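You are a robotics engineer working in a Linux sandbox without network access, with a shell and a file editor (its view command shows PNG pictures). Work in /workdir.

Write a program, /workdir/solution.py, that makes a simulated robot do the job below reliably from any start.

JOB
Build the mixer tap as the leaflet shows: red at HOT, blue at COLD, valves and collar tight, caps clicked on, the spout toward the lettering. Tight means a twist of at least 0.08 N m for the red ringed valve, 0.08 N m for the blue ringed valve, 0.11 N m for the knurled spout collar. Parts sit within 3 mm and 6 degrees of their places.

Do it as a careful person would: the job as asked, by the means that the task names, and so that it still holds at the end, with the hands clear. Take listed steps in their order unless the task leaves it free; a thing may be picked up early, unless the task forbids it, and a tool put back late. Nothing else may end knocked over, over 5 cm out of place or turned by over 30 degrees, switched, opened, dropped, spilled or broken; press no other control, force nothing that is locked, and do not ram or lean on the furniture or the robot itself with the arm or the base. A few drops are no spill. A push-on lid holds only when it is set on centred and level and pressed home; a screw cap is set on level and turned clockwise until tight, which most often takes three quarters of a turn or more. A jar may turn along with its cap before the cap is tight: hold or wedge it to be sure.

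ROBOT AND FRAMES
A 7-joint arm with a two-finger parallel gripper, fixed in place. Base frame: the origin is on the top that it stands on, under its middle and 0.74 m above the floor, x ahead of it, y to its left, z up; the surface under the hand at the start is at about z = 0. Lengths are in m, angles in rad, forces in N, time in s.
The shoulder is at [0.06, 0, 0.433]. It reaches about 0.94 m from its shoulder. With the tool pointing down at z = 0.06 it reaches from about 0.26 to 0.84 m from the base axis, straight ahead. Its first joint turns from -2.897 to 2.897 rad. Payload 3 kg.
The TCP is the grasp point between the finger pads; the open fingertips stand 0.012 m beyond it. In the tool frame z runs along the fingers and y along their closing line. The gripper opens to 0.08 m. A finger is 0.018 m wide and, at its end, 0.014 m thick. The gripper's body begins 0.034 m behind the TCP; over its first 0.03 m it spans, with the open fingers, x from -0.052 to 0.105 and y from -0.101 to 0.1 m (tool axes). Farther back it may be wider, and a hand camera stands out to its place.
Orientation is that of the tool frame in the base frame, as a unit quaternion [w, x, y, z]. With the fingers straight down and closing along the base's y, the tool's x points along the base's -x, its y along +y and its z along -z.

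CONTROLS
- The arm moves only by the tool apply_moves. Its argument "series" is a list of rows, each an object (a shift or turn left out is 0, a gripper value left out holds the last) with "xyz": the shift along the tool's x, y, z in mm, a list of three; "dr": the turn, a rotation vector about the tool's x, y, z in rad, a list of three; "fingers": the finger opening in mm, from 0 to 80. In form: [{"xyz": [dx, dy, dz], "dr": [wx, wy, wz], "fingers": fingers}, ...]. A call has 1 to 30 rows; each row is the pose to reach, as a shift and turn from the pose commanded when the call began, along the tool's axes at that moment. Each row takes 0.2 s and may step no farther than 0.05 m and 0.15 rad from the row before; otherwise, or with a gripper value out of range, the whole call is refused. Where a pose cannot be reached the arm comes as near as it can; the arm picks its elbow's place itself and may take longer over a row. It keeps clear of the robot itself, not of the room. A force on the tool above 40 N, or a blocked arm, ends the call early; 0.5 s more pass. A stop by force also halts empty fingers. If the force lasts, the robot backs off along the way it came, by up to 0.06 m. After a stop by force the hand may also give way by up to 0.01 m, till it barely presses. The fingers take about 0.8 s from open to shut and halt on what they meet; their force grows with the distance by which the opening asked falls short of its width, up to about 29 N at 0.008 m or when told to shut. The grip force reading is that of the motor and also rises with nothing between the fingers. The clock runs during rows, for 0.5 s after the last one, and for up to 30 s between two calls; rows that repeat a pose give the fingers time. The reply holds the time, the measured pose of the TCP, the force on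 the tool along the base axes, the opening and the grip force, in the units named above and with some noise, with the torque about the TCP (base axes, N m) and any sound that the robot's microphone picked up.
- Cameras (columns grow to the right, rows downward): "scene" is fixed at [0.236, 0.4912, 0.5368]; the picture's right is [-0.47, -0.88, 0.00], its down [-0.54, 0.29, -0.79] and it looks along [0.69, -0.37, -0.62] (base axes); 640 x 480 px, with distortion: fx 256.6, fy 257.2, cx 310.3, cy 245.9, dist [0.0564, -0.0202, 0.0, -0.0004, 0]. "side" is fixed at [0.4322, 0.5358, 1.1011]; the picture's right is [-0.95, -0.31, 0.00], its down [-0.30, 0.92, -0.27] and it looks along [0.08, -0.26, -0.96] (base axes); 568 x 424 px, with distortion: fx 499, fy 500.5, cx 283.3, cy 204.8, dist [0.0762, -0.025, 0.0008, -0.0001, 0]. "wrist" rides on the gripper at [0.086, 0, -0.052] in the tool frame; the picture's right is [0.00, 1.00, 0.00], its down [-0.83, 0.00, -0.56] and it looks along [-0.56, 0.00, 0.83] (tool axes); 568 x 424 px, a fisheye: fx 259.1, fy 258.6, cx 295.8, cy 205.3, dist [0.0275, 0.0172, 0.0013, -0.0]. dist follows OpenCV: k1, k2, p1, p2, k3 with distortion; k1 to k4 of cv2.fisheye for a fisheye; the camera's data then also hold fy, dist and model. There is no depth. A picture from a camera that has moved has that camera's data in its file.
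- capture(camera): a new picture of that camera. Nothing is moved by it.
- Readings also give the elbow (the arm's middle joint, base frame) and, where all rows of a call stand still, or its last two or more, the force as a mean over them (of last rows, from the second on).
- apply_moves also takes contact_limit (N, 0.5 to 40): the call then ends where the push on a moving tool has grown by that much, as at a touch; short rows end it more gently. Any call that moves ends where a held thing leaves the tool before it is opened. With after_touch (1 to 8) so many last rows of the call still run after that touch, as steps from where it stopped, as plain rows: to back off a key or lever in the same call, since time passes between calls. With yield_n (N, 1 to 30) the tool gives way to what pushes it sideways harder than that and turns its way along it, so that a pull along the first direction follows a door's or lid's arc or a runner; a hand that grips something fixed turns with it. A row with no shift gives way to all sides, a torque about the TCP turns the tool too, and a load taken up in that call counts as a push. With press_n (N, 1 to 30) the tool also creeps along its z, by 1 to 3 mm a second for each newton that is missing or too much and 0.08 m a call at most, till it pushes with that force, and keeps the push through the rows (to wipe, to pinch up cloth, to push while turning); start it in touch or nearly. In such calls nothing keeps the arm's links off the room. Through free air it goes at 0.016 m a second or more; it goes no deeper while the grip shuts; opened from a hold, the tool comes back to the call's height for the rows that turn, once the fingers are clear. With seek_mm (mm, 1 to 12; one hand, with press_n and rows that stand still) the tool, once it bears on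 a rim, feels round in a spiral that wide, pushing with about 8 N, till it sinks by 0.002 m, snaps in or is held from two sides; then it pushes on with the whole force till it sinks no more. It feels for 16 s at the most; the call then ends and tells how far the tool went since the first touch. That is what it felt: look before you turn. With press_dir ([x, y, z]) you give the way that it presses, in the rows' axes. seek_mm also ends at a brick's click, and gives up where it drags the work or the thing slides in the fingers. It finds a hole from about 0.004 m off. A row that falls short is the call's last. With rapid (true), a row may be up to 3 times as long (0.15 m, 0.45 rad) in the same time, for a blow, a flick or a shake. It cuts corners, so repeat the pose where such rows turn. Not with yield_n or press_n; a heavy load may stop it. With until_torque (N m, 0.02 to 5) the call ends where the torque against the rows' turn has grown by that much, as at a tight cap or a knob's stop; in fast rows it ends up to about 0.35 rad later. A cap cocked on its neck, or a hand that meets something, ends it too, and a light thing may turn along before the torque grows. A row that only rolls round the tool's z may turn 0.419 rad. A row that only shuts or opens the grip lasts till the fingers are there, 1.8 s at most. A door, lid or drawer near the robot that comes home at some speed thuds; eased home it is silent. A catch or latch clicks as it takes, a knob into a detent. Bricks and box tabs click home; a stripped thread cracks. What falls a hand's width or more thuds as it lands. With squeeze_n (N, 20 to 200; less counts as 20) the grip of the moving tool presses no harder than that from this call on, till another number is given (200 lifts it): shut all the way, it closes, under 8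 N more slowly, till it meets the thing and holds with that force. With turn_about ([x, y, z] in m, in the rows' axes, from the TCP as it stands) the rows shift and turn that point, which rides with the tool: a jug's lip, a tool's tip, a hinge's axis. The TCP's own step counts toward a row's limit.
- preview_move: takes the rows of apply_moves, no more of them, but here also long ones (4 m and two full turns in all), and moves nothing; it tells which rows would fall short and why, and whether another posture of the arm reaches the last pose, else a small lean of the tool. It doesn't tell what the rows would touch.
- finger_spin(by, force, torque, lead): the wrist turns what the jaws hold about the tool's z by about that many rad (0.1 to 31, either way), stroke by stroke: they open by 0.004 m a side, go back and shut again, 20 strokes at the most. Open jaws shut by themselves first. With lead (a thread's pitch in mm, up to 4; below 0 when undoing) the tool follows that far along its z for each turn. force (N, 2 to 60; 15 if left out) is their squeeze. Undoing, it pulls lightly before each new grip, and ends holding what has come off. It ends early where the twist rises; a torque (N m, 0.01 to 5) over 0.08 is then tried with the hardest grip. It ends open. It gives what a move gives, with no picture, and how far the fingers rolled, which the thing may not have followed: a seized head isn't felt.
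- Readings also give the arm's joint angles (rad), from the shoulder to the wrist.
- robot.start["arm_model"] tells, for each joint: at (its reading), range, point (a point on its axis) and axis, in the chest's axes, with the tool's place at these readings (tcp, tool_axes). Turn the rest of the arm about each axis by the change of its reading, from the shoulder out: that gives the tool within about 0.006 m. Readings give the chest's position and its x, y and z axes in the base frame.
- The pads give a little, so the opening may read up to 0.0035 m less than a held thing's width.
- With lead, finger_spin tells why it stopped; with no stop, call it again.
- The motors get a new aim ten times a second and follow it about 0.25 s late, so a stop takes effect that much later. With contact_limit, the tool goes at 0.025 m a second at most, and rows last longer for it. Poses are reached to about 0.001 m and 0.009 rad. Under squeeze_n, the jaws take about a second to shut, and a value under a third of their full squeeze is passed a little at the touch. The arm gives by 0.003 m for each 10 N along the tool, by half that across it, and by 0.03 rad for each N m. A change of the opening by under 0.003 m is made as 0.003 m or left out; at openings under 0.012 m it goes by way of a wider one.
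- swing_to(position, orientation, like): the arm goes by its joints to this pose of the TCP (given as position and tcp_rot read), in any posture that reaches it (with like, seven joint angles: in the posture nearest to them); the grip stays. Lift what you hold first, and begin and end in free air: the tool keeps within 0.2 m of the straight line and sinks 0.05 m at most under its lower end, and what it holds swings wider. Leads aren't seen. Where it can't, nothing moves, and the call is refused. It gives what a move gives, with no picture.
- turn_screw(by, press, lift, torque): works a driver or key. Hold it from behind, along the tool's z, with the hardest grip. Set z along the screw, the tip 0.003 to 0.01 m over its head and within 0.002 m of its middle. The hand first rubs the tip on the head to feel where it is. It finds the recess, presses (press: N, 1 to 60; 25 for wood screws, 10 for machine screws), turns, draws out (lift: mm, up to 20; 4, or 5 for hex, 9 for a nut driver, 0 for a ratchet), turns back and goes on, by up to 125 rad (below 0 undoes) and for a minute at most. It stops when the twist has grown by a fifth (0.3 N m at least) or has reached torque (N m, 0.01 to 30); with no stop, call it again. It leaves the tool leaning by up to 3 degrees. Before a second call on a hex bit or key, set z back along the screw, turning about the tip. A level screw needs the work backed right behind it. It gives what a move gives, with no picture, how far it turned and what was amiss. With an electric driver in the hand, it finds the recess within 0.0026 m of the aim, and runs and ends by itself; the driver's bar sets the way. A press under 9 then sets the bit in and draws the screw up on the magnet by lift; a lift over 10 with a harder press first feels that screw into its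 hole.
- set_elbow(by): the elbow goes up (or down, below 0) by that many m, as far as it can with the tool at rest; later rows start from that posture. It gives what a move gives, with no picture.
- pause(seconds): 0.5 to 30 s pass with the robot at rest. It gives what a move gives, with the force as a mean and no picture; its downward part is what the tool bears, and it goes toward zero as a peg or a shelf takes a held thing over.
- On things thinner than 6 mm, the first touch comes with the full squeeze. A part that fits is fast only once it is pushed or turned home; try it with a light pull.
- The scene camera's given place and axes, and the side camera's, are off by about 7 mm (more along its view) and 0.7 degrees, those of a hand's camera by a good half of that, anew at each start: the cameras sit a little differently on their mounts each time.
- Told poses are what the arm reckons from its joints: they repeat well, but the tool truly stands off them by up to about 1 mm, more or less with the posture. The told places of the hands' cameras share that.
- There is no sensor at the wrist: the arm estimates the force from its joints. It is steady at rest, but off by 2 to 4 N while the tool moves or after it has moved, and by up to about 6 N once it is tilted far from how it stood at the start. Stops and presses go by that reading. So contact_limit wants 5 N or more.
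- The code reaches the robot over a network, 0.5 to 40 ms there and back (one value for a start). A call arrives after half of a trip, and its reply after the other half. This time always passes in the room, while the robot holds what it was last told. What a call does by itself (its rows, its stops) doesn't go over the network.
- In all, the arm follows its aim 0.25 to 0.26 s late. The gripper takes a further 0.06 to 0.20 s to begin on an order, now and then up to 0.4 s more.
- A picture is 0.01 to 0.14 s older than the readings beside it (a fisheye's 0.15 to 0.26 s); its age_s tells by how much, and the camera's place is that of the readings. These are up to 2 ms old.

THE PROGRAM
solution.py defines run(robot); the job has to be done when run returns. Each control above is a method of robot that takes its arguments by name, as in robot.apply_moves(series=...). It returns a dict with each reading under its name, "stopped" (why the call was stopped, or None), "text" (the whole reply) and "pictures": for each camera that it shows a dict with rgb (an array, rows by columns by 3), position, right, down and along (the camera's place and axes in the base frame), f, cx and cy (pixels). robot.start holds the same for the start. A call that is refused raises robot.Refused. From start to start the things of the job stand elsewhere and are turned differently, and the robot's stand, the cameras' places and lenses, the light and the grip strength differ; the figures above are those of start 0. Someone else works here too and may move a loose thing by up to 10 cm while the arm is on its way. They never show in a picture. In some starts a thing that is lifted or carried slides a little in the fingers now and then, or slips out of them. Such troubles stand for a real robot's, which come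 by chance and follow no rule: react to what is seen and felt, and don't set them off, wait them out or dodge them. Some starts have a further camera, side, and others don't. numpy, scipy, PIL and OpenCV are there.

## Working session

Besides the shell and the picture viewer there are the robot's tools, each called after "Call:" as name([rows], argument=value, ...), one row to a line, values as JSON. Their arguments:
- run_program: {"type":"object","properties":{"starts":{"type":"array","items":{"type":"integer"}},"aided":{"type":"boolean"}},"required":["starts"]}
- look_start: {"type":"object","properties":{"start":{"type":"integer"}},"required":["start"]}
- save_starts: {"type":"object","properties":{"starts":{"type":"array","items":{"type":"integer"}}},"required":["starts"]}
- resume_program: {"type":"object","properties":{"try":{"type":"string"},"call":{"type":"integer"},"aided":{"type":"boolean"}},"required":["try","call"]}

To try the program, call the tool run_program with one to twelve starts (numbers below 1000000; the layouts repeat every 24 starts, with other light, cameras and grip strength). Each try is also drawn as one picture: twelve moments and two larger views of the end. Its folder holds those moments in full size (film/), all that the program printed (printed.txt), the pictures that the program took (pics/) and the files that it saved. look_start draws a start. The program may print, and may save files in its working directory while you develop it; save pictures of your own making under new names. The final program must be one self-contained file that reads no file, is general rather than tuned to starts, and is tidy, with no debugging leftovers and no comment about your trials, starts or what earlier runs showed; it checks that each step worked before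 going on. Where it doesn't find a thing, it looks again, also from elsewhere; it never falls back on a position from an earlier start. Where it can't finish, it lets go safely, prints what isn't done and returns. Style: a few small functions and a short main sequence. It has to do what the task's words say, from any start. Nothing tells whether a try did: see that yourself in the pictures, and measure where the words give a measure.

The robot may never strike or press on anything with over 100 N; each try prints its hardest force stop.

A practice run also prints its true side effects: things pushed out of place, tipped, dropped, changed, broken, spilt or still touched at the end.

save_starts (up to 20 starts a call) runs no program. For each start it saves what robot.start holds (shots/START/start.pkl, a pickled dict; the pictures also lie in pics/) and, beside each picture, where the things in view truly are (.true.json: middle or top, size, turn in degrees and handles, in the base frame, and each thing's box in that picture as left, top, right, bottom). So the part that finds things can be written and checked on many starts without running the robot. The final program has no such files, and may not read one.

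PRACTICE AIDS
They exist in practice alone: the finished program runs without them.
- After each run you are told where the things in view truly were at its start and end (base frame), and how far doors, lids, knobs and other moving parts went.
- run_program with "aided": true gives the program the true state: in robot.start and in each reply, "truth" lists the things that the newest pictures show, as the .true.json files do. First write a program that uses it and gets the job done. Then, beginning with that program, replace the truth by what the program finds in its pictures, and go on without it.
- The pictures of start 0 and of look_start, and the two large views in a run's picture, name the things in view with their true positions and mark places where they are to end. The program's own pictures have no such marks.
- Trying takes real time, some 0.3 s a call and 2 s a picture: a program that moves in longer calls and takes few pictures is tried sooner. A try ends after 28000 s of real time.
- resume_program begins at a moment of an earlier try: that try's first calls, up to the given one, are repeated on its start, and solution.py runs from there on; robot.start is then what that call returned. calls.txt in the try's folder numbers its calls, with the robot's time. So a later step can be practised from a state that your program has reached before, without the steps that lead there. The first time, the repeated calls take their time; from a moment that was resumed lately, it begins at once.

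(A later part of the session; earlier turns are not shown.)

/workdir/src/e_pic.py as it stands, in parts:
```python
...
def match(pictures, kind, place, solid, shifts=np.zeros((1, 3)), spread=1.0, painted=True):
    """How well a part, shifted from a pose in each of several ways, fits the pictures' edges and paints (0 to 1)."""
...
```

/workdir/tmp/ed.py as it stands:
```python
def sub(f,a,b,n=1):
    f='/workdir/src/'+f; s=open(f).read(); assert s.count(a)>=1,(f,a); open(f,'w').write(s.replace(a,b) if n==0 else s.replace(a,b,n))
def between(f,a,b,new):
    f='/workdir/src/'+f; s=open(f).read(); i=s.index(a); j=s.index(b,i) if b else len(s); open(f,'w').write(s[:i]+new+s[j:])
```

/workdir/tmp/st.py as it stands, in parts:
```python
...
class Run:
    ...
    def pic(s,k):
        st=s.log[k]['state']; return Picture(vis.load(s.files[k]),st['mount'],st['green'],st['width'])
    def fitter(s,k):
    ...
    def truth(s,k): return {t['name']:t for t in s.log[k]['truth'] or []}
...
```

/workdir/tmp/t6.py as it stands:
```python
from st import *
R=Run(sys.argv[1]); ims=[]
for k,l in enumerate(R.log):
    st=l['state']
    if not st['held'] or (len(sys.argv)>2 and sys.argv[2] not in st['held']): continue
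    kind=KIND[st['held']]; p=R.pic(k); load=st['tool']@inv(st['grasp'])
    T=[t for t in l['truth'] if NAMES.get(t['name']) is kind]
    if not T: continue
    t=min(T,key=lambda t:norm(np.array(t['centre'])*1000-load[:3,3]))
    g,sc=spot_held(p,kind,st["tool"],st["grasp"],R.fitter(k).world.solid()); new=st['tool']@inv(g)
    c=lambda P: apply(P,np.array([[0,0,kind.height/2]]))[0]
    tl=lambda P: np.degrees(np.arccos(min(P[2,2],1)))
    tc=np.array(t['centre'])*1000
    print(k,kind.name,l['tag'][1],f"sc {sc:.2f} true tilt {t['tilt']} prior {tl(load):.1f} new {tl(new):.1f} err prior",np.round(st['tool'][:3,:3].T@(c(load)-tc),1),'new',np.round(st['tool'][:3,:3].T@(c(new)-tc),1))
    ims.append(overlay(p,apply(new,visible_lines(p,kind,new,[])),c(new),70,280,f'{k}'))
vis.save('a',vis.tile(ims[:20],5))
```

Call:
run_program(starts=[49,52,53,56,57,60,61,64], aided=true)

```text
start 49: the program ran to its end; ended at 1208 s after 618 calls; force stops 0; side effects: none; picture: runs/024_start49/film.png
truly, at the start (base frame, m): valve shroud middle [0.524, 0.169, 0.012], turned 124.0 degrees; cross handle middle [0.521, -0.006, 0.009], turned 56.0 degrees; valve shroud middle [0.583, 0.556, 0.012], turned 102.0 degrees; cross handle middle [0.649, 0.272, 0.009], turned 119.0 degrees; spout bush middle [0.334, 0.095, 0.02], turned 143.0 degrees; swan neck spout middle [0.468, 0.545, 0.106], turned 135.0 degrees; red ringed valve middle [0.388, 0.395, 0.011], turned -32.0 degrees; red handle cap middle [0.267, 0.078, 0.007], turned 152.0 degrees; blue ringed valve middle [0.429, 0.44, 0.011], turned -20.0 degrees; blue handle cap middle [0.57, 0.478, 0.007], turned 1.0 degrees; knurled spout collar middle [0.725, 0.439, 0.014], turned -168.0 degrees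; leaflet middle [0.139, 0.469, 0.133], turned 51.0 degrees
truly, at the end (base frame, m): valve shroud middle [0.347, 0.233, 0.086], turned 153.0 degrees; cross handle middle [0.347, 0.233, 0.107], turned 135.0 degrees; valve shroud middle [0.474, 0.36, 0.086], turned 161.0 degrees; cross handle middle [0.474, 0.361, 0.107], turned 136.0 degrees; spout bush middle [0.41, 0.297, 0.07], turned 141.0 degrees; swan neck spout middle [0.453, 0.255, 0.163], turned 45.0 degrees; red ringed valve middle [0.347, 0.233, 0.089], turned -163.0 degrees; red handle cap middle [0.347, 0.233, 0.123], turned 151.0 degrees; blue ringed valve middle [0.474, 0.361, 0.089], turned -104.0 degrees; blue handle cap middle [0.474, 0.361, 0.123], turned 45.0 degrees; knurled spout collar middle [0.41, 0.297, 0.082], turned 89.0 degrees
Trying again: the shroud at COLD is not home
The tap is built. | cpu 157

start 52: the program ran to its end; ended at 1046 s after 552 calls; force stops 0; side effects: none; picture: runs/024_start52/film.png
truly, at the start (base frame, m): valve shroud middle [0.404, 0.18, 0.012], turned -82.0 degrees; cross handle middle [0.489, 0.085, 0.009], turned -51.0 degrees; valve shroud middle [0.696, 0.094, 0.012], turned -75.0 degrees; cross handle middle [0.658, 0.005, 0.009], turned -176.0 degrees; spout bush middle [0.269, 0.252, 0.02], turned -36.0 degrees; swan neck spout middle [0.816, 0.355, 0.106], turned 90.0 degrees; red ringed valve middle [0.52, 0.407, 0.011], turned 117.0 degrees; red handle cap middle [0.366, 0.365, 0.007], turned -136.0 degrees; blue ringed valve middle [0.698, 0.402, 0.011], turned -115.0 degrees; blue handle cap middle [0.847, 0.185, 0.007], turned 124.0 degrees; knurled spout collar middle [0.825, 0.002, 0.014], turned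 76.0 degrees
truly, at the end (base frame, m): valve shroud middle [0.51, 0.22, 0.086], turned -94.0 degrees; cross handle middle [0.51, 0.22, 0.107], turned 1.0 degrees; valve shroud middle [0.69, 0.22, 0.086], turned -61.0 degrees; cross handle middle [0.69, 0.22, 0.107], turned 179.0 degrees; swan neck spout middle [0.629, 0.166, 0.163], turned 28.0 degrees; red ringed valve middle [0.51, 0.22, 0.089], turned -172.0 degrees; red handle cap middle [0.51, 0.22, 0.123], turned 179.0 degrees; blue ringed valve middle [0.69, 0.22, 0.089], turned -165.0 degrees; blue handle cap middle [0.69, 0.22, 0.123], turned 109.0 degrees; knurled spout collar middle [0.6, 0.22, 0.082], turned 151.0 degrees
  File "solution.py", line 1315, in find
    return eyes.view_spout(world.loose(SPOUT)[0])
                           ~~~~~~~~~~~~~~~~~~^^^
IndexError: list index out of range | cpu 105

start 53: the program ran to its end; ended at 910 s after 487 calls; force stops 0; side effects: none; picture: runs/024_start53/film.png
truly, at the start (base frame, m): valve shroud middle [0.456, 0.039, 0.012], turned -152.0 degrees; cross handle middle [0.275, 0.305, 0.009], turned -148.0 degrees; valve shroud middle [0.544, 0.061, 0.012], turned -57.0 degrees; cross handle middle [0.74, 0.133, 0.009], turned -86.0 degrees; spout bush middle [0.409, 0.102, 0.02], turned -21.0 degrees; swan neck spout middle [0.716, 0.355, 0.106], turned 90.0 degrees; red ringed valve middle [0.465, 0.399, 0.011], turned 93.0 degrees; red handle cap middle [0.275, 0.167, 0.007], turned -114.0 degrees; blue ringed valve middle [0.531, 0.31, 0.011], turned -90.0 degrees; blue handle cap middle [0.775, 0.266, 0.007], turned 148.0 degrees; knurled spout collar middle [0.792, 0.031, 0.014], turned -42.0 degrees
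truly, at the end (base frame, m): valve shroud middle [0.41, 0.22, 0.086], turned -123.0 degrees; cross handle middle [0.41, 0.22, 0.107], turned -178.0 degrees; valve shroud middle [0.591, 0.22, 0.086], turned -42.0 degrees; cross handle middle [0.59, 0.22, 0.107], turned -90.0 degrees; spout bush middle [0.5, 0.22, 0.07], turned -24.0 degrees; swan neck spout middle [0.5, 0.16, 0.163], turned 0.0 degrees; red ringed valve middle [0.41, 0.22, 0.089], turned 0.0 degrees; red handle cap middle [0.41, 0.22, 0.123], turned -129.0 degrees; blue ringed valve middle [0.59, 0.22, 0.089], turned -135.0 degrees; blue handle cap middle [0.59, 0.22, 0.123], turned 133.0 degrees; knurled spout collar middle [0.5, 0.22, 0.082], turned -43.0 degrees
Trying again: the fingers did not get round the handle
The tap is built. | cpu 73

start 56: the program ran to its end; ended at 940 s after 487 calls; force stops 0; side effects: none; picture: runs/024_start56/film.png
truly, at the start (base frame, m): valve shroud middle [0.11, 0.45, 0.012], turned 42.0 degrees; cross handle middle [0.189, 0.141, 0.009], turned -91.0 degrees; valve shroud middle [0.734, 0.361, 0.012], turned -5.0 degrees; cross handle middle [0.499, 0.175, 0.009], turned 81.0 degrees; spout bush middle [0.403, 0.158, 0.02], turned 150.0 degrees; swan neck spout middle [0.616, 0.455, 0.106], turned 90.0 degrees; red ringed valve middle [0.39, 0.512, 0.011], turned 111.0 degrees; red handle cap middle [0.145, 0.286, 0.007], turned 101.0 degrees; blue ringed valve middle [0.442, 0.516, 0.011], turned -56.0 degrees; blue handle cap middle [0.661, 0.389, 0.007], turned -42.0 degrees; knurled spout collar middle [0.657, 0.302, 0.014], turned 27.0 degrees
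truly, at the end (base frame, m): valve shroud middle [0.31, 0.32, 0.086], turned 27.0 degrees; cross handle middle [0.189, 0.136, 0.009], turned -91.0 degrees; valve shroud middle [0.491, 0.32, 0.086], turned -153.0 degrees; cross handle middle [0.31, 0.32, 0.107], turned 90.0 degrees; spout bush middle [0.403, 0.158, 0.02], turned 150.0 degrees; swan neck spout middle [0.616, 0.455, 0.106], turned 90.0 degrees; red ringed valve middle [0.31, 0.32, 0.089], turned 10.0 degrees; red handle cap middle [0.145, 0.286, 0.007], turned 101.0 degrees; blue ringed valve middle [0.49, 0.32, 0.089], turned -105.0 degrees; blue handle cap middle [0.661, 0.389, 0.007], turned -42.0 degrees; knurled spout collar middle [0.657, 0.302, 0.014], turned 27.0 degrees
Trying again: the fingers did not get round the handle
Trying again: the fingers did not get round the handle
Trying again: the fingers did not get round the handle
Stopped: the fingers did not get round the handle. Not done: handle at COLD, red cap at HOT, blue cap at COLD, bush, collar, spout | cpu 94

start 57: the program ran to its end; ended at 1075 s after 552 calls; force stops 0; side effects: none; picture: runs/024_start57/film.png
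truly, at the start (base frame, m): valve shroud middle [0.813, 0.085, 0.012], turned -178.0 degrees; cross handle middle [0.432, 0.345, 0.009], turned -116.0 degrees; valve shroud middle [0.462, 0.208, 0.012], turned -86.0 degrees; cross handle middle [0.345, 0.051, 0.009], turned 52.0 degrees; spout bush middle [0.631, 0.313, 0.02], turned -161.0 degrees; swan neck spout middle [0.522, -0.121, 0.106], turned -45.0 degrees; red ringed valve middle [0.755, 0.035, 0.011], turned -74.0 degrees; red handle cap middle [0.756, 0.241, 0.007], turned 173.0 degrees; blue ringed valve middle [0.691, -0.032, 0.011], turned 109.0 degrees; blue handle cap middle [0.405, 0.006, 0.007], turned -71.0 degrees; knurled spout collar middle [0.43, -0.076, 0.014], turned 36.0 degrees
truly, at the end (base frame, m): valve shroud middle [0.643, 0.19, 0.086], turned 167.0 degrees; cross handle middle [0.643, 0.191, 0.107], turned -135.0 degrees; valve shroud middle [0.516, 0.064, 0.086], turned -94.0 degrees; cross handle middle [0.517, 0.064, 0.107], turned 49.0 degrees; spout bush middle [0.58, 0.127, 0.071], turned 162.0 degrees; swan neck spout middle [0.537, 0.171, 0.162], turned -136.0 degrees; red ringed valve middle [0.643, 0.191, 0.089], turned -135.0 degrees; red handle cap middle [0.643, 0.191, 0.123], turned -143.0 degrees; blue ringed valve middle [0.516, 0.064, 0.089], turned 105.0 degrees; blue handle cap middle [0.516, 0.064, 0.123], turned -70.0 degrees; knurled spout collar middle [0.58, 0.127, 0.082], turned 73.0 degrees
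Trying again: the blue valve slipped out of the fingers
Trying again: the fingers did not get round the shroud
Trying again: the handle slipped out of the fingers
The tap is built. | cpu 96

start 60: the program ran to its end; ended at 1212 s after 637 calls; force stops 0; side effects: none; picture: runs/024_start60/film.png
truly, at the start (base frame, m): valve shroud middle [0.25, 0.021, 0.012], turned -132.0 degrees; cross handle middle [0.236, -0.064, 0.009], turned -167.0 degrees; valve shroud middle [0.704, 0.296, 0.012], turned 167.0 degrees; cross handle middle [0.621, 0.036, 0.009], turned -92.0 degrees; spout bush middle [0.248, 0.274, 0.02], turned 164.0 degrees; swan neck spout middle [0.566, 0.305, 0.106], turned 90.0 degrees; red ringed valve middle [0.355, 0.262, 0.011], turned 112.0 degrees; red handle cap middle [0.15, 0.232, 0.007], turned -156.0 degrees; blue ringed valve middle [0.394, 0.261, 0.035], turned 99.0 degrees; blue handle cap middle [0.63, 0.127, 0.007], turned -35.0 degrees; knurled spout collar middle [0.748, 0.091, 0.014], turned -140.0 degrees; leaflet middle [0.277, 0.51, 0.133], turned 1.0 degrees
truly, at the end (base frame, m): valve shroud middle [0.26, 0.17, 0.086], turned -73.0 degrees; cross handle middle [0.26, 0.17, 0.107], turned -89.0 degrees; valve shroud middle [0.44, 0.17, 0.086], turned -143.0 degrees; cross handle middle [0.44, 0.17, 0.107], turned -89.0 degrees; spout bush middle [0.35, 0.17, 0.07], turned 126.0 degrees; swan neck spout middle [0.35, 0.109, 0.163], turned 0.0 degrees; red ringed valve middle [0.26, 0.17, 0.089], turned 0.0 degrees; red handle cap middle [0.26, 0.17, 0.123], turned 160.0 degrees; blue ringed valve middle [0.44, 0.17, 0.089], turned 47.0 degrees; blue handle cap middle [0.44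, 0.17, 0.123], turned -5.0 degrees; knurled spout collar middle [0.35, 0.17, 0.082], turned -5.0 degrees
Trying again: the shroud slipped out of the fingers
The tap is built. | cpu 144

start 61: the program ran to its end; ended at 874 s after 462 calls; force stops 0; side effects: none; picture: runs/024_start61/film.png
truly, at the start (base frame, m): valve shroud middle [0.424, 0.313, 0.012], turned -42.0 degrees; cross handle middle [0.712, 0.217, 0.009], turned 8.0 degrees; valve shroud middle [0.361, 0.14, 0.012], turned 141.0 degrees; cross handle middle [0.261, 0.073, 0.009], turned -9.0 degrees; spout bush middle [0.628, 0.293, 0.02], turned 74.0 degrees; swan neck spout middle [0.452, -0.192, 0.106], turned -45.0 degrees; red ringed valve middle [0.657, -0.083, 0.011], turned -149.0 degrees; red handle cap middle [0.698, 0.042, 0.007], turned -179.0 degrees; blue ringed valve middle [0.602, -0.122, 0.011], turned 111.0 degrees; blue handle cap middle [0.38, -0.154, 0.007], turned -165.0 degrees; knurled spout collar middle [0.278, -0.139, 0.014], turned 61.0 degrees
truly, at the end (base frame, m): valve shroud middle [0.573, 0.121, 0.086], turned -42.0 degrees; cross handle middle [0.573, 0.121, 0.107], turned 46.0 degrees; valve shroud middle [0.446, -0.007, 0.086], turned 142.0 degrees; cross handle middle [0.446, -0.007, 0.107], turned -45.0 degrees; spout bush middle [0.509, 0.057, 0.071], turned 29.0 degrees; swan neck spout middle [0.467, 0.1, 0.163], turned -136.0 degrees; red ringed valve middle [0.573, 0.12, 0.089], turned -31.0 degrees; red handle cap middle [0.573, 0.12, 0.123], turned 165.0 degrees; blue ringed valve middle [0.445, -0.007, 0.089], turned -90.0 degrees; blue handle cap middle [0.445, -0.007, 0.123], turned -106.0 degrees;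 knurled spout collar middle [0.509, 0.057, 0.082], turned 91.0 degrees
Trying again: the fingers did not get round the handle
The tap is built. | cpu 85

start 64: the program ran to its end; ended at 860 s after 454 calls; force stops 1, the hardest at 40 N; side effects: none; picture: runs/024_start64/film.png
truly, at the start (base frame, m): valve shroud middle [0.223, 0.404, 0.012], turned -21.0 degrees; cross handle middle [0.179, 0.239, 0.009], turned 44.0 degrees; valve shroud middle [0.667, 0.052, 0.012], turned 69.0 degrees; cross handle middle [0.451, 0.113, 0.009], turned 42.0 degrees; spout bush middle [0.313, 0.173, 0.02], turned -40.0 degrees; swan neck spout middle [0.666, 0.405, 0.106], turned 90.0 degrees; red ringed valve middle [0.409, 0.45, 0.011], turned -106.0 degrees; red handle cap middle [0.234, 0.346, 0.007], turned -77.0 degrees; blue ringed valve middle [0.501, 0.486, 0.011], turned -52.0 degrees; blue handle cap middle [0.691, 0.34, 0.007], turned -37.0 degrees; knurled spout collar middle [0.843, 0.251, 0.014], turned 88.0 degrees
truly, at the end (base frame, m): valve shroud middle [0.36, 0.27, 0.086], turned -66.0 degrees; cross handle middle [0.36, 0.27, 0.107], turned -1.0 degrees; valve shroud middle [0.539, 0.27, 0.086], turned 99.0 degrees; cross handle middle [0.54, 0.27, 0.107], turned 90.0 degrees; spout bush middle [0.45, 0.27, 0.07], turned -68.0 degrees; swan neck spout middle [0.45, 0.209, 0.164], turned 0.0 degrees; red ringed valve middle [0.36, 0.27, 0.089], turned 15.0 degrees; red handle cap middle [0.36, 0.27, 0.123], turned -77.0 degrees; blue ringed valve middle [0.54, 0.27, 0.089], turned -120.0 degrees; blue handle cap middle [0.54, 0.27, 0.123], turned -83.0 degrees; knurled spout collar middle [0.45, 0.27, 0.083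], turned -57.0 degrees
The tap is built. | cpu 74
```

```bash
cd /workdir && cat > tmp/dig.py <<'EOF'
import sys,re,glob,numpy as np
def nums(s): return np.array([float(x) for x in re.findall(r'-?\d+\.?\d*',s)])
for pat in sys.argv[1:]:
  for d in sorted(glob.glob(f'/workdir/runs/{pat}*')):
    print('##',d.split('/')[-1]); cur='';k=''; shown=None
    for l in open(d+'/log.txt').read().splitlines():
        m=re.match(r'((\[\d+\])*)(.*)',l); k=m.group(2) or k; l=m.group(3).replace('DBG ','')
        if l.startswith('=='): cur=l[3:]; continue
        w=l.split(' ')[0]; n=nums(re.sub(r'\(.*','',l)); show=True
        if w=='hand': show=n[0]<.42 or np.linalg.norm(n[1:4])>4.5 or np.linalg.norm(n[4:7])>4
        elif w=='foot': show=n[2]>2.4
        elif w=='aim': show=np.linalg.norm(n)>2.2
        elif w=='height': show=abs(n[0])>1.6 or n[1]<.42
        elif w=='refit': show=n[0]<.4 or np.linalg.norm(n[1:])>3
        elif w=='found': show=n[0]<.45
        elif w=='plan': show=not len(n) or n.min()>7
        elif w=='grip': show=abs(n[0]+1-n[1])>2.6 and 'valve' not in l or abs(n[0]+1.5-n[1])>4
        elif w=='spin': show='None' not in l and 'torque asked' not in l
        elif w=='heard': show='snap' not in l
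        elif w=='new': show=bool(cur) or n[-1]<.42
        elif w=='end':
            T=eval(l[4:]); l='end '+str([t for t in T if t[1]>2 or t[0]=='spout'])
        if show:
            if shown!=cur: print(' >',cur); shown=cur
            print('   ',k,re.sub(r'\s+',' ',l)[:150])
EOF
python3 tmp/dig.py 024_
```

```text
## 024_start49
 > 
    [14] new blue valve [432. 449. 10.] 0.4
 > red valve at HOT 102.2
    [15] plan inf 10.6
    [15] slide plan 3.2
    [16] slid [-18.5 -17.9 -0.3] [-17.8 -17.7 0. ]
    [17] gone red valve [375. 385. 10.] 0.0
    [17] new red valve [392. 399. 10.] 0.54
    [17] found red valve 0.0 [375. 385. 10.]
    [19] plan inf 7.9
    [20] slide plan 4.6
    [21] slid [-16.4 -16.5 0.2] [-17.7 -17.7 0. ]
    [22] gone red valve [372. 381. 10.] 0.0
    [22] new red valve [382. 390. 10.] 0.51
    [22] found red valve 0.0 [372. 381. 10.]
    [24] slide plan 3.8
    [25] slid [-7.7 -7.3 0.1] [-8.5 -8.5 0. ]
    [26] gone red valve [372. 381. 10.] 0.0
    [26] new red valve [382. 389. 10.] 0.53
    [26] found red valve 0.0 [372. 381. 10.]
    [29] slide plan 2.4
    [30] slid [-10.8 -4.6 0. ] [-11.2 -4.6 0. ]
    [31] gone red valve [369. 384. 10.] 0.0
    [31] new red valve [382. 389. 10.] 0.53
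    [31] found red valve 0.0 [369. 384. 10.]
 > blue valve at COLD 417.8
    [43] plan inf inf
    [43] slide plan 6.3
    [44] slid [-49.2 -48.5 -1.3] [-49.4 -49.3 0. ]
    [45] gone blue valve [382. 400. 10.] 0.0
    [45] new blue valve [428. 445. 10.] 0.5
    [45] found blue valve 0.0 [382. 400. 10.]
    [46] plan inf inf
    [46] slide plan 5.8
    [47] slid [-48.7 -48.9 -1.6] [-49.5 -49.4 0. ]
    [48] gone blue valve [380. 397. 10.] 0.0
    [48] new blue valve [430. 445. 10.] 0.54
    [48] found blue valve 0.0 [380. 397. 10.]
    [49] plan inf inf
    [49] slide plan 5.1
    [50] slid [-17.8 -17.8 0.4] [-17.8 -17.8 0. ]
    [51] gone blue valve [412. 427. 10.] 0.0
    [51] new blue valve [423. 441. 10.] 0.55
    [51] found blue valve 0.0 [412. 427. 10.]
    [52] slide plan 4.7
    [53] slid [-16.6 -16.8 0.1] [-17.6 -17.7 0. ]
    [54] gone blue valve [408. 422. 10.] 0.0
    [54] new blue valve [419. 432. 10.] 0.53
    [54] found blue valve 0.0 [408. 422. 10.]
 > shroud at COLD 768.6
    [78] height 2.5 0.51
    [78] Trying again: the shroud at COLD is not home
 > shroud at COLD 808.0
    [83] hand 0.63 [-1.9 0.2 -0.2] [-0.1 -4.1 -0. ]
 > spout 1165.5
    [127] refit spout 0.56 [ 4.9 -2.9 -0.8]
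    [127] swivel 0.1 [1.8 1.5 0.4] [-0. 1.6 -0.1]
    [127] The tap is built.
    [127] end [('spout', 4, 45.0, 57)]
## 024_start52
 > red valve at HOT 66.9
    [17] event apply_moves call 66 119.3 thud stopped in row 6: the held thing left the tool; the commanded pose is now the measured one [390. 81. 184.]
    [17] Trying again: the red valve slipped out of the fingers
 > blue valve at COLD 122.2
    [23] new red valve [353. 83. 10.] 0.44
    [23] new blue valve [706. 398. 10.] 0.37
    [24] plan inf inf
    [24] slide plan 4.5
    [25] slid [-42.4 21.3 -1.8] [-43.4 21.1 0. ]
    [26] gone blue valve [664. 417. 10.] 0.0
    [26] new blue valve [705. 403. 11.] 0.43
    [26] found blue valve 0.0 [664. 417. 10.]
    [28] found blue valve 0.43 [705. 400. 11.]
    [28] plan inf inf
    [28] slide plan 2.2
    [29] refit blue valve 0.37 [0.2 0.7 0. ]
    [29] slid [-17.4 18.6 0.9] [-17.8 17.7 0. ]
    [30] gone blue valve [687. 419. 11.] 0.0
    [30] new blue valve [698. 407. 10.] 0.66
    [30] found blue valve 0.0 [687. 419. 11.]
    [31] slide plan 2.7
    [32] slid [-3.8 10.8 0. ] [-4.6 11.1 0. ]
    [33] gone blue valve [693. 418. 10.] 0.0
    [33] new blue valve [699. 411. 10.] 0.63
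    [33] found blue valve 0.0 [693. 418. 10.]
 > shroud at HOT 539.8
    [53] refit shroud 0.02 [0.4 2.2 0. ]
    [53] grip shroud 0.0 40 cost 2.0 tilt 0 [ 0.5 0.7 0. 2.6 0. -0.1 0.2]
    [53] Trying again: the fingers did not get round the shroud
 > shroud at HOT 597.3
    [60] gone shroud [408. 180. 14.] 0.01
    [60] found shroud 0.01 [408. 180. 14.]
    [66] new shroud [326. 203. 14.] 0.63
 > handle at HOT 669.4
    [76] foot [ 0.7 -0.5 9. ] tilt 1 [ 0.3 0.5 0.2 2.4 -0.3 0.3 -1.8]
    [78] foot [ 0.1 -0.6 6.4] tilt 1 [ 0.3 0.5 0.2 2.4 -0.3 0.3 -1.7]
    [78] event apply_moves call 362 708.9 None stopped in row 8: it sank and bears again, or is held from two sides; the commanded pose i [510. 220. 112.]
    [78] seek [-0. -0.5 1.6] stopped in row 8: it sank and bears again, or is held from two sides; the commanded pose is now the measured one
 > spout 993.9
    [117] refit spout 0.53 [ 2.1 -2.3 0.6]
    [117] swivel -27.6 [-0.3 3.5 1.1] [ 0.5 0.8 27.6]
    [118] refit spout 0.59 [-0.1 -2.6 -1.6]
    [118] Trying again: the spout is not where it was
 > spout 1045.6
    [118] Traceback (most recent call last):
    [118]  File "solution.py", line 1535, in run
    [118]  try: _run(Rec())
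    [118]  ~~~~^^^^^^^
    [118]  File "solution.py", line 1503, in run
    [118]  fitter.build(stage)
    [118]  ~~~~~~~~~~~~^^^^^^^
    [118]  File "solution.py", line 1487, in build
    [118]  self.fit(todo[0], patience=12 if failures < 2 else 40)
    [118]  ~~~~~~~~^^^^^^^^^^^^^^^^^^^^^^^^^^^^^^^^^^^^^^^^^^^^^^
    [118]  File "solution.py", line 1456, in fit
    [118]  self.fetch(step, patience)
    [118]  ~~~~~~~~~~^^^^^^^^^^^^^^^^
    [118]  File "solution.py", line 1335, in fetch
    [118]  thing = self.find(step)
    [118]  File "solution.py", line 1315, in find
    [118]  return eyes.view_spout(world.loose(SPOUT)[0])
    [118]  ~~~~~~~~~~~~~~~~~~^^^
    [118] IndexError: list index out of range
    [118] end [('spout', 5, 28.0, 56)]
## 024_start53
 > red valve at HOT 66.7
    [18] foot [-0.5 -0.2 5.2] tilt 65 [ 0.4 0.9 0.5 1.9 -0.9 1.7 -0.1]
 > shroud at COLD 448.0
    [44] foot [ 0.4 -0.2 26.3] tilt 0 [ 0.5 0.6 -0.1 2.1 0.1 0.4 0. ]
 > handle at HOT 500.3
    [52] foot [ 0.4 -0.3 23.1] tilt 1 [ 0.5 0.3 0.1 2.6 -0.1 0.2 -0.2]
 > handle at COLD 538.6
    [58] refit handle 0.0 [-0.4 -0.1 0. ]
    [58] grip handle 0.0 29 cost 0.2 tilt 0 [ 0.2 1.1 0. 1.4 -0. 0.6 -0.6]
    [58] Trying again: the fingers did not get round the handle
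 > handle at COLD 558.5
    [59] gone handle [740. 135. 9.] 0.0
    [59] new handle [789. 142. 9.] 0.6
    [59] found handle 0.0 [740. 135. 9.]
 > bush 670.5
    [81] foot [ 0.4 0.3 28.4] tilt 1 [ 0.4 0.5 0.1 2.4 -0.2 0.3 -0.2]
    [83] foot [ 1.2 1. 28.2] tilt 1 [ 0.4 0.5 0.1 2.4 -0.2 0.3 -0.2]
    [83] event apply_moves call 410 709.6 None stopped in row 8: it sank and bears again, or is held from two sides; the commanded pose i [499. 221. 92.]
    [83] seek [-2. -0.7 -0.3] stopped in row 8: it sank and bears again, or is held from two sides; the commanded pose is now the measured one
 > spout 871.7
    [94] refit spout 0.6 [ 3.1 -0.2 -0.6]
    [99] refit spout 0.53 [ 0.3 -4.8 -0.7]
    [99] swivel -0.2 [ 1.4 -0.8 0.5] [-0.4 1.5 0.2]
    [99] The tap is built.
    [99] end [('spout', 4, 0.0, 57)]
## 024_start56
 > red valve at HOT 71.4
    [19] foot [ 0.3 -0.3 7.3] tilt 78 [ 1.3 1. -0. 1.8 -0.6 1.7 -0.2]
 > blue valve at COLD 251.0
    [25] plan inf inf
    [25] slide plan 1.7
    [26] slid [-99.8 0.6 -0.3] [-100.1 0. 0. ]
    [27] gone blue valve [348. 521. 10.] 0.0
    [27] found blue valve 0.0 [348. 521. 10.]
    [33] new blue valve [446. 522. 10.] 0.35
    [34] plan inf 10.9
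    [34] slide plan 1.6
    [35] slid [-99.7 -0.4 0.3] [-99.7 -0.1 0. ]
    [36] gone blue valve [347. 524. 10.] 0.0
    [36] new blue valve [445. 523. 10.] 0.6
    [36] found blue valve 0.0 [347. 524. 10.]
    [37] plan inf 9.4
    [37] slide plan 1.7
    [38] slid [-10.4 -4.9 1.1] [-11.1 -4.6 0. ]
    [39] gone blue valve [433. 517. 10.] 0.0
    [39] new blue valve [441. 522. 10.] 0.46
    [39] found blue valve 0.0 [433. 517. 10.]
    [41] found blue valve 0.41 [442. 519. 10.]
    [41] plan inf 9.3
    [41] slide plan 1.7
    [42] slid [ 0.8 -0. 1.2] [0.1 0.2 0. ]
    [50] foot [-0.3 -0. 12. ] tilt 66 [ 0.3 1.1 0.1 1.4 0.5 1.7 -2.7]
    [51] hand 0.0 [-0.1 -0.1 -0.2] [ 0.1 0.2 -0.3]
    [52] foot [-0.7 0.2 12.6] tilt 66 [ 0.3 1.1 0.1 1.4 0.5 1.7 -2.7]
    [52] event apply_moves call 237 481.6 None stopped in row 8: it sank and bears again, or is held from two sides; the commanded pose i [496. 319. 91.]
    [52] seek [-1.5 -0.5 0.8] stopped in row 8: it sank and bears again, or is held from two sides; the commanded pose is now the measured one
    [53] hand 0.0 [ 0.2 -0.3 0.5] [ 0.1 0. -0.2]
 > shroud at COLD 606.6
    [63] refit shroud 0.0 [-0.9 -1.9 0. ]
    [63] grip shroud 0.0 40 cost 2.2 tilt 32 [0.4 1.3 0.1 1.1 0.8 0.7 1.4]
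    [63] Trying again: the fingers did not get round the shroud
 > shroud at COLD 629.5
    [64] gone shroud [735. 362. 14.] 0.0
    [64] new shroud [797. 382. 14.] 0.76
    [64] found shroud 0.0 [735. 362. 14.]
 > handle at COLD 717.4
    [78] grip handle 56.3 53.5 cost 4.6 tilt 25 [-1. -1.2 2.3 2.8 1.9 1.3 -3.6]
    [78] Trying again: the fingers did not get round the handle
 > handle at COLD 745.9
    [80] grip handle 56.3 53.5 cost 4.7 tilt 25 [-1. -1.1 2.3 2.8 1.9 1.3 -3.6]
    [80] Trying again: the fingers did not get round the handle
 > handle at COLD 772.9
    [82] grip handle 56.3 53.5 cost 4.7 tilt 25 [-1.1 -1.1 2.3 2.7 1.9 1.3 -3.6]
    [82] Trying again: the fingers did not get round the handle
 > handle at COLD 799.6
    [84] grip handle 56.3 53.5 cost 4.7 tilt 25 [-1. -1.2 2.3 2.7 1.9 1.3 -3.6]
    [84] Trying again: the fingers did not get round the handle
 > handle at COLD 827.0
    [86] grip handle 56.3 53.5 cost 4.7 tilt 25 [-1. -1.1 2.3 2.8 1.9 1.3 -3.6]
    [86] Trying again: the fingers did not get round the handle
 > handle at COLD 856.7
    [88] grip handle 56.3 53.5 cost 4.7 tilt 25 [-1. -1.2 2.3 2.8 1.9 1.3 -3.6]
    [88] Trying again: the fingers did not get round the handle
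 > handle at COLD 883.9
    [90] grip handle 56.3 53.5 cost 4.7 tilt 25 [-1. -1.2 2.3 2.8 1.9 1.3 -3.6]
    [90] Trying again: the fingers did not get round the handle
 > handle at COLD 912.0
    [92] grip handle 56.6 53.5 cost 4.7 tilt 25 [-1. -1.2 2.3 2.8 1.9 1.4 -3.6]
    [92] Stopped: the fingers did not get round the handle. Not done: handle at COLD, red cap at HOT, blue cap at COLD, bush, collar, spout
    [92] end [('spout', 1, 90.0, 4)]
## 024_start57
 > blue valve at COLD 230.5
    [27] event apply_moves call 132 283.1 None stopped in row 2: the held thing left the tool; the commanded pose is now the measured one [614. 438. 76.]
    [27] Trying again: the blue valve slipped out of the fingers
 > blue valve at COLD 286.0
    [33] new blue valve [592. 464. 10.] 0.39
 > shroud at COLD 505.8
    [48] refit shroud 0.0 [0. 0. 0.]
    [48] grip shroud 0.0 40 cost 2.2 tilt 0 [ 1.3 0.9 -0.6 2.2 1.4 0.5 -1. ]
    [48] Trying again: the fingers did not get round the shroud
 > shroud at COLD 531.9
    [49] gone shroud [461. 209. 14.] 0.0
    [49] new shroud [530. 245. 14.] 0.7
    [49] found shroud 0.0 [461. 209. 14.]
 > handle at COLD 606.1
    [64] event apply_moves call 319 627.9 thud stopped in row 9: the held thing left the tool; the commanded pose is now the measured one [400. 48. 185.]
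    [64] Trying again: the handle slipped out of the fingers
 > handle at COLD 631.0
    [70] new handle [349. 48. 9.] 0.55
    [74] foot [ 0.2 -0.9 22.8] tilt 10 [ 2.2 -0.8 -2.2 2.3 -0.9 0.8 0.7]
 > bush 799.7
    [94] foot [ 0.2 0.6 25.4] tilt 0 [ 0.2 0.6 0. 2.2 -0.1 0.3 -1.3]
    [96] foot [-0.1 -0.1 25.3] tilt 0 [ 0.2 0.6 0.1 2.2 -0.1 0.4 -1.3]
    [96] seek [-0.8 -0.3 -2.6] None
 > spout 1024.6
    [106] refit spout 0.6 [-2.5 -2.3 -0.2]
    [111] refit spout 0.58 [-3. 3.9 -0.5]
    [111] swivel 0.4 [ 1.3 -0.6 0.7] [-0.1 1.5 -0.4]
    [111] The tap is built.
    [111] end [('spout', 5, -136.0, 56)]
## 024_start60
 > red valve at HOT 193.5
    [17] plan inf inf
    [17] slide plan 6.1
    [18] slid [12.1 0.1 0.2] [12.2 -0. 0. ]
    [19] gone red valve [359. 260. 10.] 0.0
    [19] new red valve [351. 260. 10.] 0.63
    [19] found red valve 0.0 [359. 260. 10.]
    [20] plan inf inf
    [20] slide plan 3.9
    [21] slid [24.9 -0.1 0.7] [25.1 -0. 0. ]
    [22] gone red valve [375. 260. 10.] 0.0
    [22] new red valve [357. 260. 10.] 0.5
    [22] found red valve 0.0 [375. 260. 10.]
    [24] found red valve 0.44 [357. 261. 10.]
 > shroud at COLD 454.8
    [42] event apply_moves call 206 474.1 None stopped in row 2: the held thing left the tool; the commanded pose is now the measured one [703. 296. 80.]
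    [42] Trying again: the shroud slipped out of the fingers
 > shroud at COLD 477.2
    [47] new shroud [718. 313. 14.] 0.65
 > handle at HOT 557.9
    [55] grip handle 23.8 29 cost 2.2 tilt 32 [-0.8 0.7 0.2 2.8 -0.6 0.3 0.5]
 > handle at COLD 590.6
    [63] foot [ 0.4 -0.2 22.1] tilt 0 [-0. 0.4 0.3 2.6 -0.5 0.2 1.6]
 > red cap at HOT 665.2
    [74] plan inf inf
    [74] slide plan 5.8
    [75] refit red cap 0.0 [0. 0. 0.]
    [75] slid [ -1.2 100.3 -1.1] [ 0. 100. 0.]
    [76] gone red cap [149. 332. 8.] 0.0
    [76] found red cap 0.0 [149. 332. 8.]
    [81] new red cap [150. 232. 8.] 0.62
    [82] plan inf inf
    [82] slide plan 5.8
    [83] refit red cap 0.0 [0. 0. 0.]
    [83] slid [-38.1 92.4 -1.8] [-38.3 92.4 0. ]
    [84] gone red cap [112. 324. 8.] 0.0
    [84] found red cap 0.0 [112. 324. 8.]
    [89] new red cap [149. 233. 8.] 0.62
    [90] plan inf inf
    [90] slide plan 5.6
    [91] refit red cap 0.0 [0. 0. 0.]
    [91] slid [-38.5 92.1 -1.2] [-38.3 92.4 0. ]
    [92] gone red cap [111. 326. 8.] 0.0
    [92] found red cap 0.0 [111. 326. 8.]
    [97] new red cap [149. 234. 8.] 0.62
    [98] plan inf inf
    [98] slide plan 5.5
    [99] refit red cap 0.0 [0. 0. 0.]
    [99] slid [-38.7 92.3 -1.3] [-38.3 92.4 0. ]
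    [100] gone red cap [110. 326. 8.] 0.0
    [100] found red cap 0.0 [110. 326. 8.]
    [105] new red cap [149. 235. 8.] 0.63
    [106] plan inf inf
    [106] slide plan 5.6
    [107] refit red cap 0.0 [0. 0. 0.]
    [107] slid [-38. 93.1 -1.7] [-38.3 92.4 0. ]
    [108] gone red cap [110. 328. 8.] 0.0
    [108] found red cap 0.0 [110. 328. 8.]
    [113] new red cap [148. 236. 8.] 0.62
    [114] plan 7.9 inf
    [118] hand 0.71 [0.6 0.4 0.2] [-0. -4.5 -0. ]
 > spout 1145.1
    [139] refit spout 0.51 [ 2.3 -6. -1. ]
    [139] swivel -28.1 [2.1 0. 0.5] [-0.7 1.8 28.2]
    [141] swivel -0.9 [ 0.3 -3.7 1.4] [-0.7 2.5 0.9]
    [141] The tap is built.
    [141] end [('spout', 5, 0.0, 57)]
## 024_start61
 > 
    [10] new blue valve [ 593. -125. 10.] 0.37
 > red valve at HOT 72.4
    [14] foot [-0.1 -0. 7.4] tilt 77 [ 0.7 1.3 -0.3 1.1 -0.3 1.9 -0.6]
 > blue valve at COLD 222.1
    [20] plan inf 8.6
    [20] slide plan 2.2
    [21] slid [25.7 -0.8 0.8] [25. 0.1 0. ]
    [22] gone blue valve [ 619. -125. 10.] 0.0
    [22] new blue valve [ 599. -127. 10.] 0.62
    [22] found blue valve 0.0 [ 619. -125. 10.]
    [30] foot [-0.3 -0.3 12.4] tilt 48 [-0.3 0.7 0.3 2.1 -0.2 1.3 -3. ]
    [32] foot [-0.3 -0.3 12.9] tilt 48 [-0.3 0.7 0.3 2.1 -0.2 1.3 -3. ]
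    [32] event apply_moves call 153 326.6 None stopped in row 8: it sank and bears again, or is held from two sides; the commanded pose i [452. -7. 90.]
    [32] seek [-3.1 -0.6 -0.4] stopped in row 8: it sank and bears again, or is held from two sides; the commanded pose is now the measured one
    [33] hand 0.31 [-0.4 -0.2 -0.7] [ 0.1 0.2 -0.1]
 > handle at HOT 493.5
    [51] foot [ 0.3 -0.1 22. ] tilt 0 [ 0.2 0.5 -0. 2.3 0. 0.4 0.2]
 > handle at COLD 533.5
    [57] grip handle 0.0 29 cost 1.3 tilt 18 [ 0.5 0.7 -0.1 2.8 -0.3 -0.1 0.1]
    [57] Trying again: the fingers did not get round the handle
 > handle at COLD 551.7
    [58] gone handle [259. 72. 9.] 0.0
    [58] new handle [312. 57. 9.] 0.55
    [58] found handle 0.0 [259. 72. 9.]
 > spout 827.9
    [96] refit spout 0.6 [-2.6 4.1 -0.7]
    [96] swivel 0.6 [ 1.7 -0.3 0.3] [ 0.1 1.3 -0.6]
    [96] The tap is built.
    [96] end [('spout', 4, -136.0, 57)]
## 024_start64
 > shroud at HOT 398.3
    [33] new handle [180. 239. 9.] 0.57
 > handle at HOT 472.9
    [45] gone handle [301. 161. 9.] 0.05
 > bush 614.1
    [72] foot [-0.1 -0.3 28.6] tilt 11 [ 0.9 0.5 -0.3 2.3 0.3 0.6 -0.1]
    [74] foot [-0.3 0.3 28.4] tilt 11 [ 0.9 0.5 -0.2 2.3 0.2 0.5 -0.3]
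    [74] event apply_moves call 346 648.9 None stopped in row 8: the force on the tool passed its limit at 40 N (the readings are from af [449. 270. 94.]
    [74] seek [-0.3 -1.5 0.2] stopped in row 8: the force on the tool passed its limit at 40 N (the readings are from after the stop); the commanded pose is no
 > spout 791.8
    [88] foot [-0.4 -0.1 2.7] tilt 10 [ 0.8 0. -0.2 2.6 0.3 0.5 1.8]
    [90] foot [-0.1 1.2 2.5] tilt 10 [ 0.7 0. -0.2 2.6 0.4 0.5 1.8]
    [93] refit spout 0.57 [-0.1 -5.8 -0.6]
    [93] swivel -0.5 [ 2.4 -0.4 0.6] [0. 1.4 0.5]
    [93] The tap is built.
    [93] end [('spout', 5, 0.0, 58)]
```

```bash
cd /workdir/tmp
python3 - <<'EOF'
from st import *
R=Run('024_start49'); print([ (t['tilt'],t['foot_top_z']) for t in R.log[78]['truth'] if 'shroud' in t['name']])
for r,ks in (('024_start56',(26,35,38)),('024_start60',(18,75)),('024_start49',(16,21,44,50)),('024_start52',(25,29)),('024_start61',(21,))):
    R=Run(r)
    for k in ks:
        l=R.log[k]; t=l['state']['tool']; print(r,k,'call',l['call'],'tool z-axis in tool-lean',np.round(t[2,:3],2),np.round(t[:3,3]), [(x['name'][:3],x['foot_top_z']) for x in l['truth'] if 'ringed' in x['name'] and x['tilt']>30])
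EOF
ls ../runs/020_start11; cat ../runs/020_start11/printed.txt | head -30
```

```text
[(0, [0.074, 0.098]), (0, [0.074, 0.098])]
024_start56 26 call 118 tool z-axis in tool-lean [ 0.  0. -1.] [448. 521.  73.] [('blu', [0.0, 0.021])]
024_start56 35 call 151 tool z-axis in tool-lean [-0.  0. -1.] [445. 521.  73.] [('blu', [0.0, 0.021])]
024_start56 38 call 165 tool z-axis in tool-lean [-0. -0. -1.] [445. 522.  74.] [('blu', [0.0, 0.021])]
024_start60 18 call 76 tool z-axis in tool-lean [-0.    0.01 -1.  ] [347. 260.  73.] [('red', [0.0, 0.021])]
024_start60 75 call 353 tool z-axis in tool-lean [ 0.5   0.   -0.87] [149. 230.  69.] []
024_start49 16 call 54 tool z-axis in tool-lean [-0.  0. -1.] [393. 403.  73.] [('red', [0.0, 0.021]), ('blu', [0.0, 0.021])]
024_start49 21 call 74 tool z-axis in tool-lean [ 0.26 -0.   -0.97] [386. 404.  75.] [('red', [0.0, 0.021]), ('blu', [0.0, 0.021])]
024_start49 44 call 188 tool z-axis in tool-lean [ 0.  0. -1.] [432. 448.  74.] [('blu', [0.0, 0.021])]
024_start49 50 call 218 tool z-axis in tool-lean [-0. -0. -1.] [428. 444.  73.] [('blu', [0.0, 0.021])]
024_start52 25 call 94 tool z-axis in tool-lean [-0.   -0.26 -0.97] [715. 402.  76.] [('red', [0.0, 0.021]), ('blu', [0.0, 0.021])]
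024_start52 29 call 111 tool z-axis in tool-lean [-0.  0. -1.] [704. 400.  72.] [('red', [0.0, 0.021]), ('blu', [0.0, 0.021])]
024_start61 21 call 99 tool z-axis in tool-lean [ 0.  0. -1.] [ 593. -126.   73.] [('blu', [0.0, 0.021])]
calls.txt
film
film.png
pics
printed.txt
solution.py
start red valve [-24.5 190.8  11. ] -150
gap 8.4 yaw -90.0
 touch 21.1 end 21.2 [1.9, 0.7, -0.4] stopped in row 3: the force on the tool passed its limit at 40 N (the readings are from after the stop); the commanded pose is now the measured one
DBG refit moved red valve 3.2 [0.508, 0.334, 0.011] 90 tcp [512. 329.  83.] t 21.1
(-30, 0, 0) red valve [-27.5 191.8  11. ] -150
gap 8.4 yaw -105.0
 touch 21.3 end 21.3 [-1.4, 3.1, 9.9] None
DBG refit moved red valve 6.1 [0.514, 0.335, 0.011] 90 tcp [520. 327.  78.] t 28.8
(0, 8, 0) red valve [-28.5 197.8  11. ] -150
start blue valve [ 15.  183.7  11. ] -159
gap 9.9 yaw -105.0
 touch 21.3 end 21.2 [-0.1, 2.6, 5.1] None
DBG refit moved blue valve 22.0 [0.502, 0.27, 0.011] 90 tcp [503. 255.  81.] t 38.5
(30, 0, 0) blue valve [ 37.  184.7  11. ] -159
gap 10.8 yaw -105.0
 touch 21.1 end 21.3 [0.7, -0.6, -1.3] stopped in row 2: the force on the tool passed its limit at 40 N (the readings are from after the stop); the commanded pose is now the measured one
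DBG refit moved blue valve 6.1 [0.508, 0.271, 0.011] 90 tcp [511. 264.  83.] t 46.0
(0, 8, 0) blue valve [ 36.  190.7  11. ] -159
```

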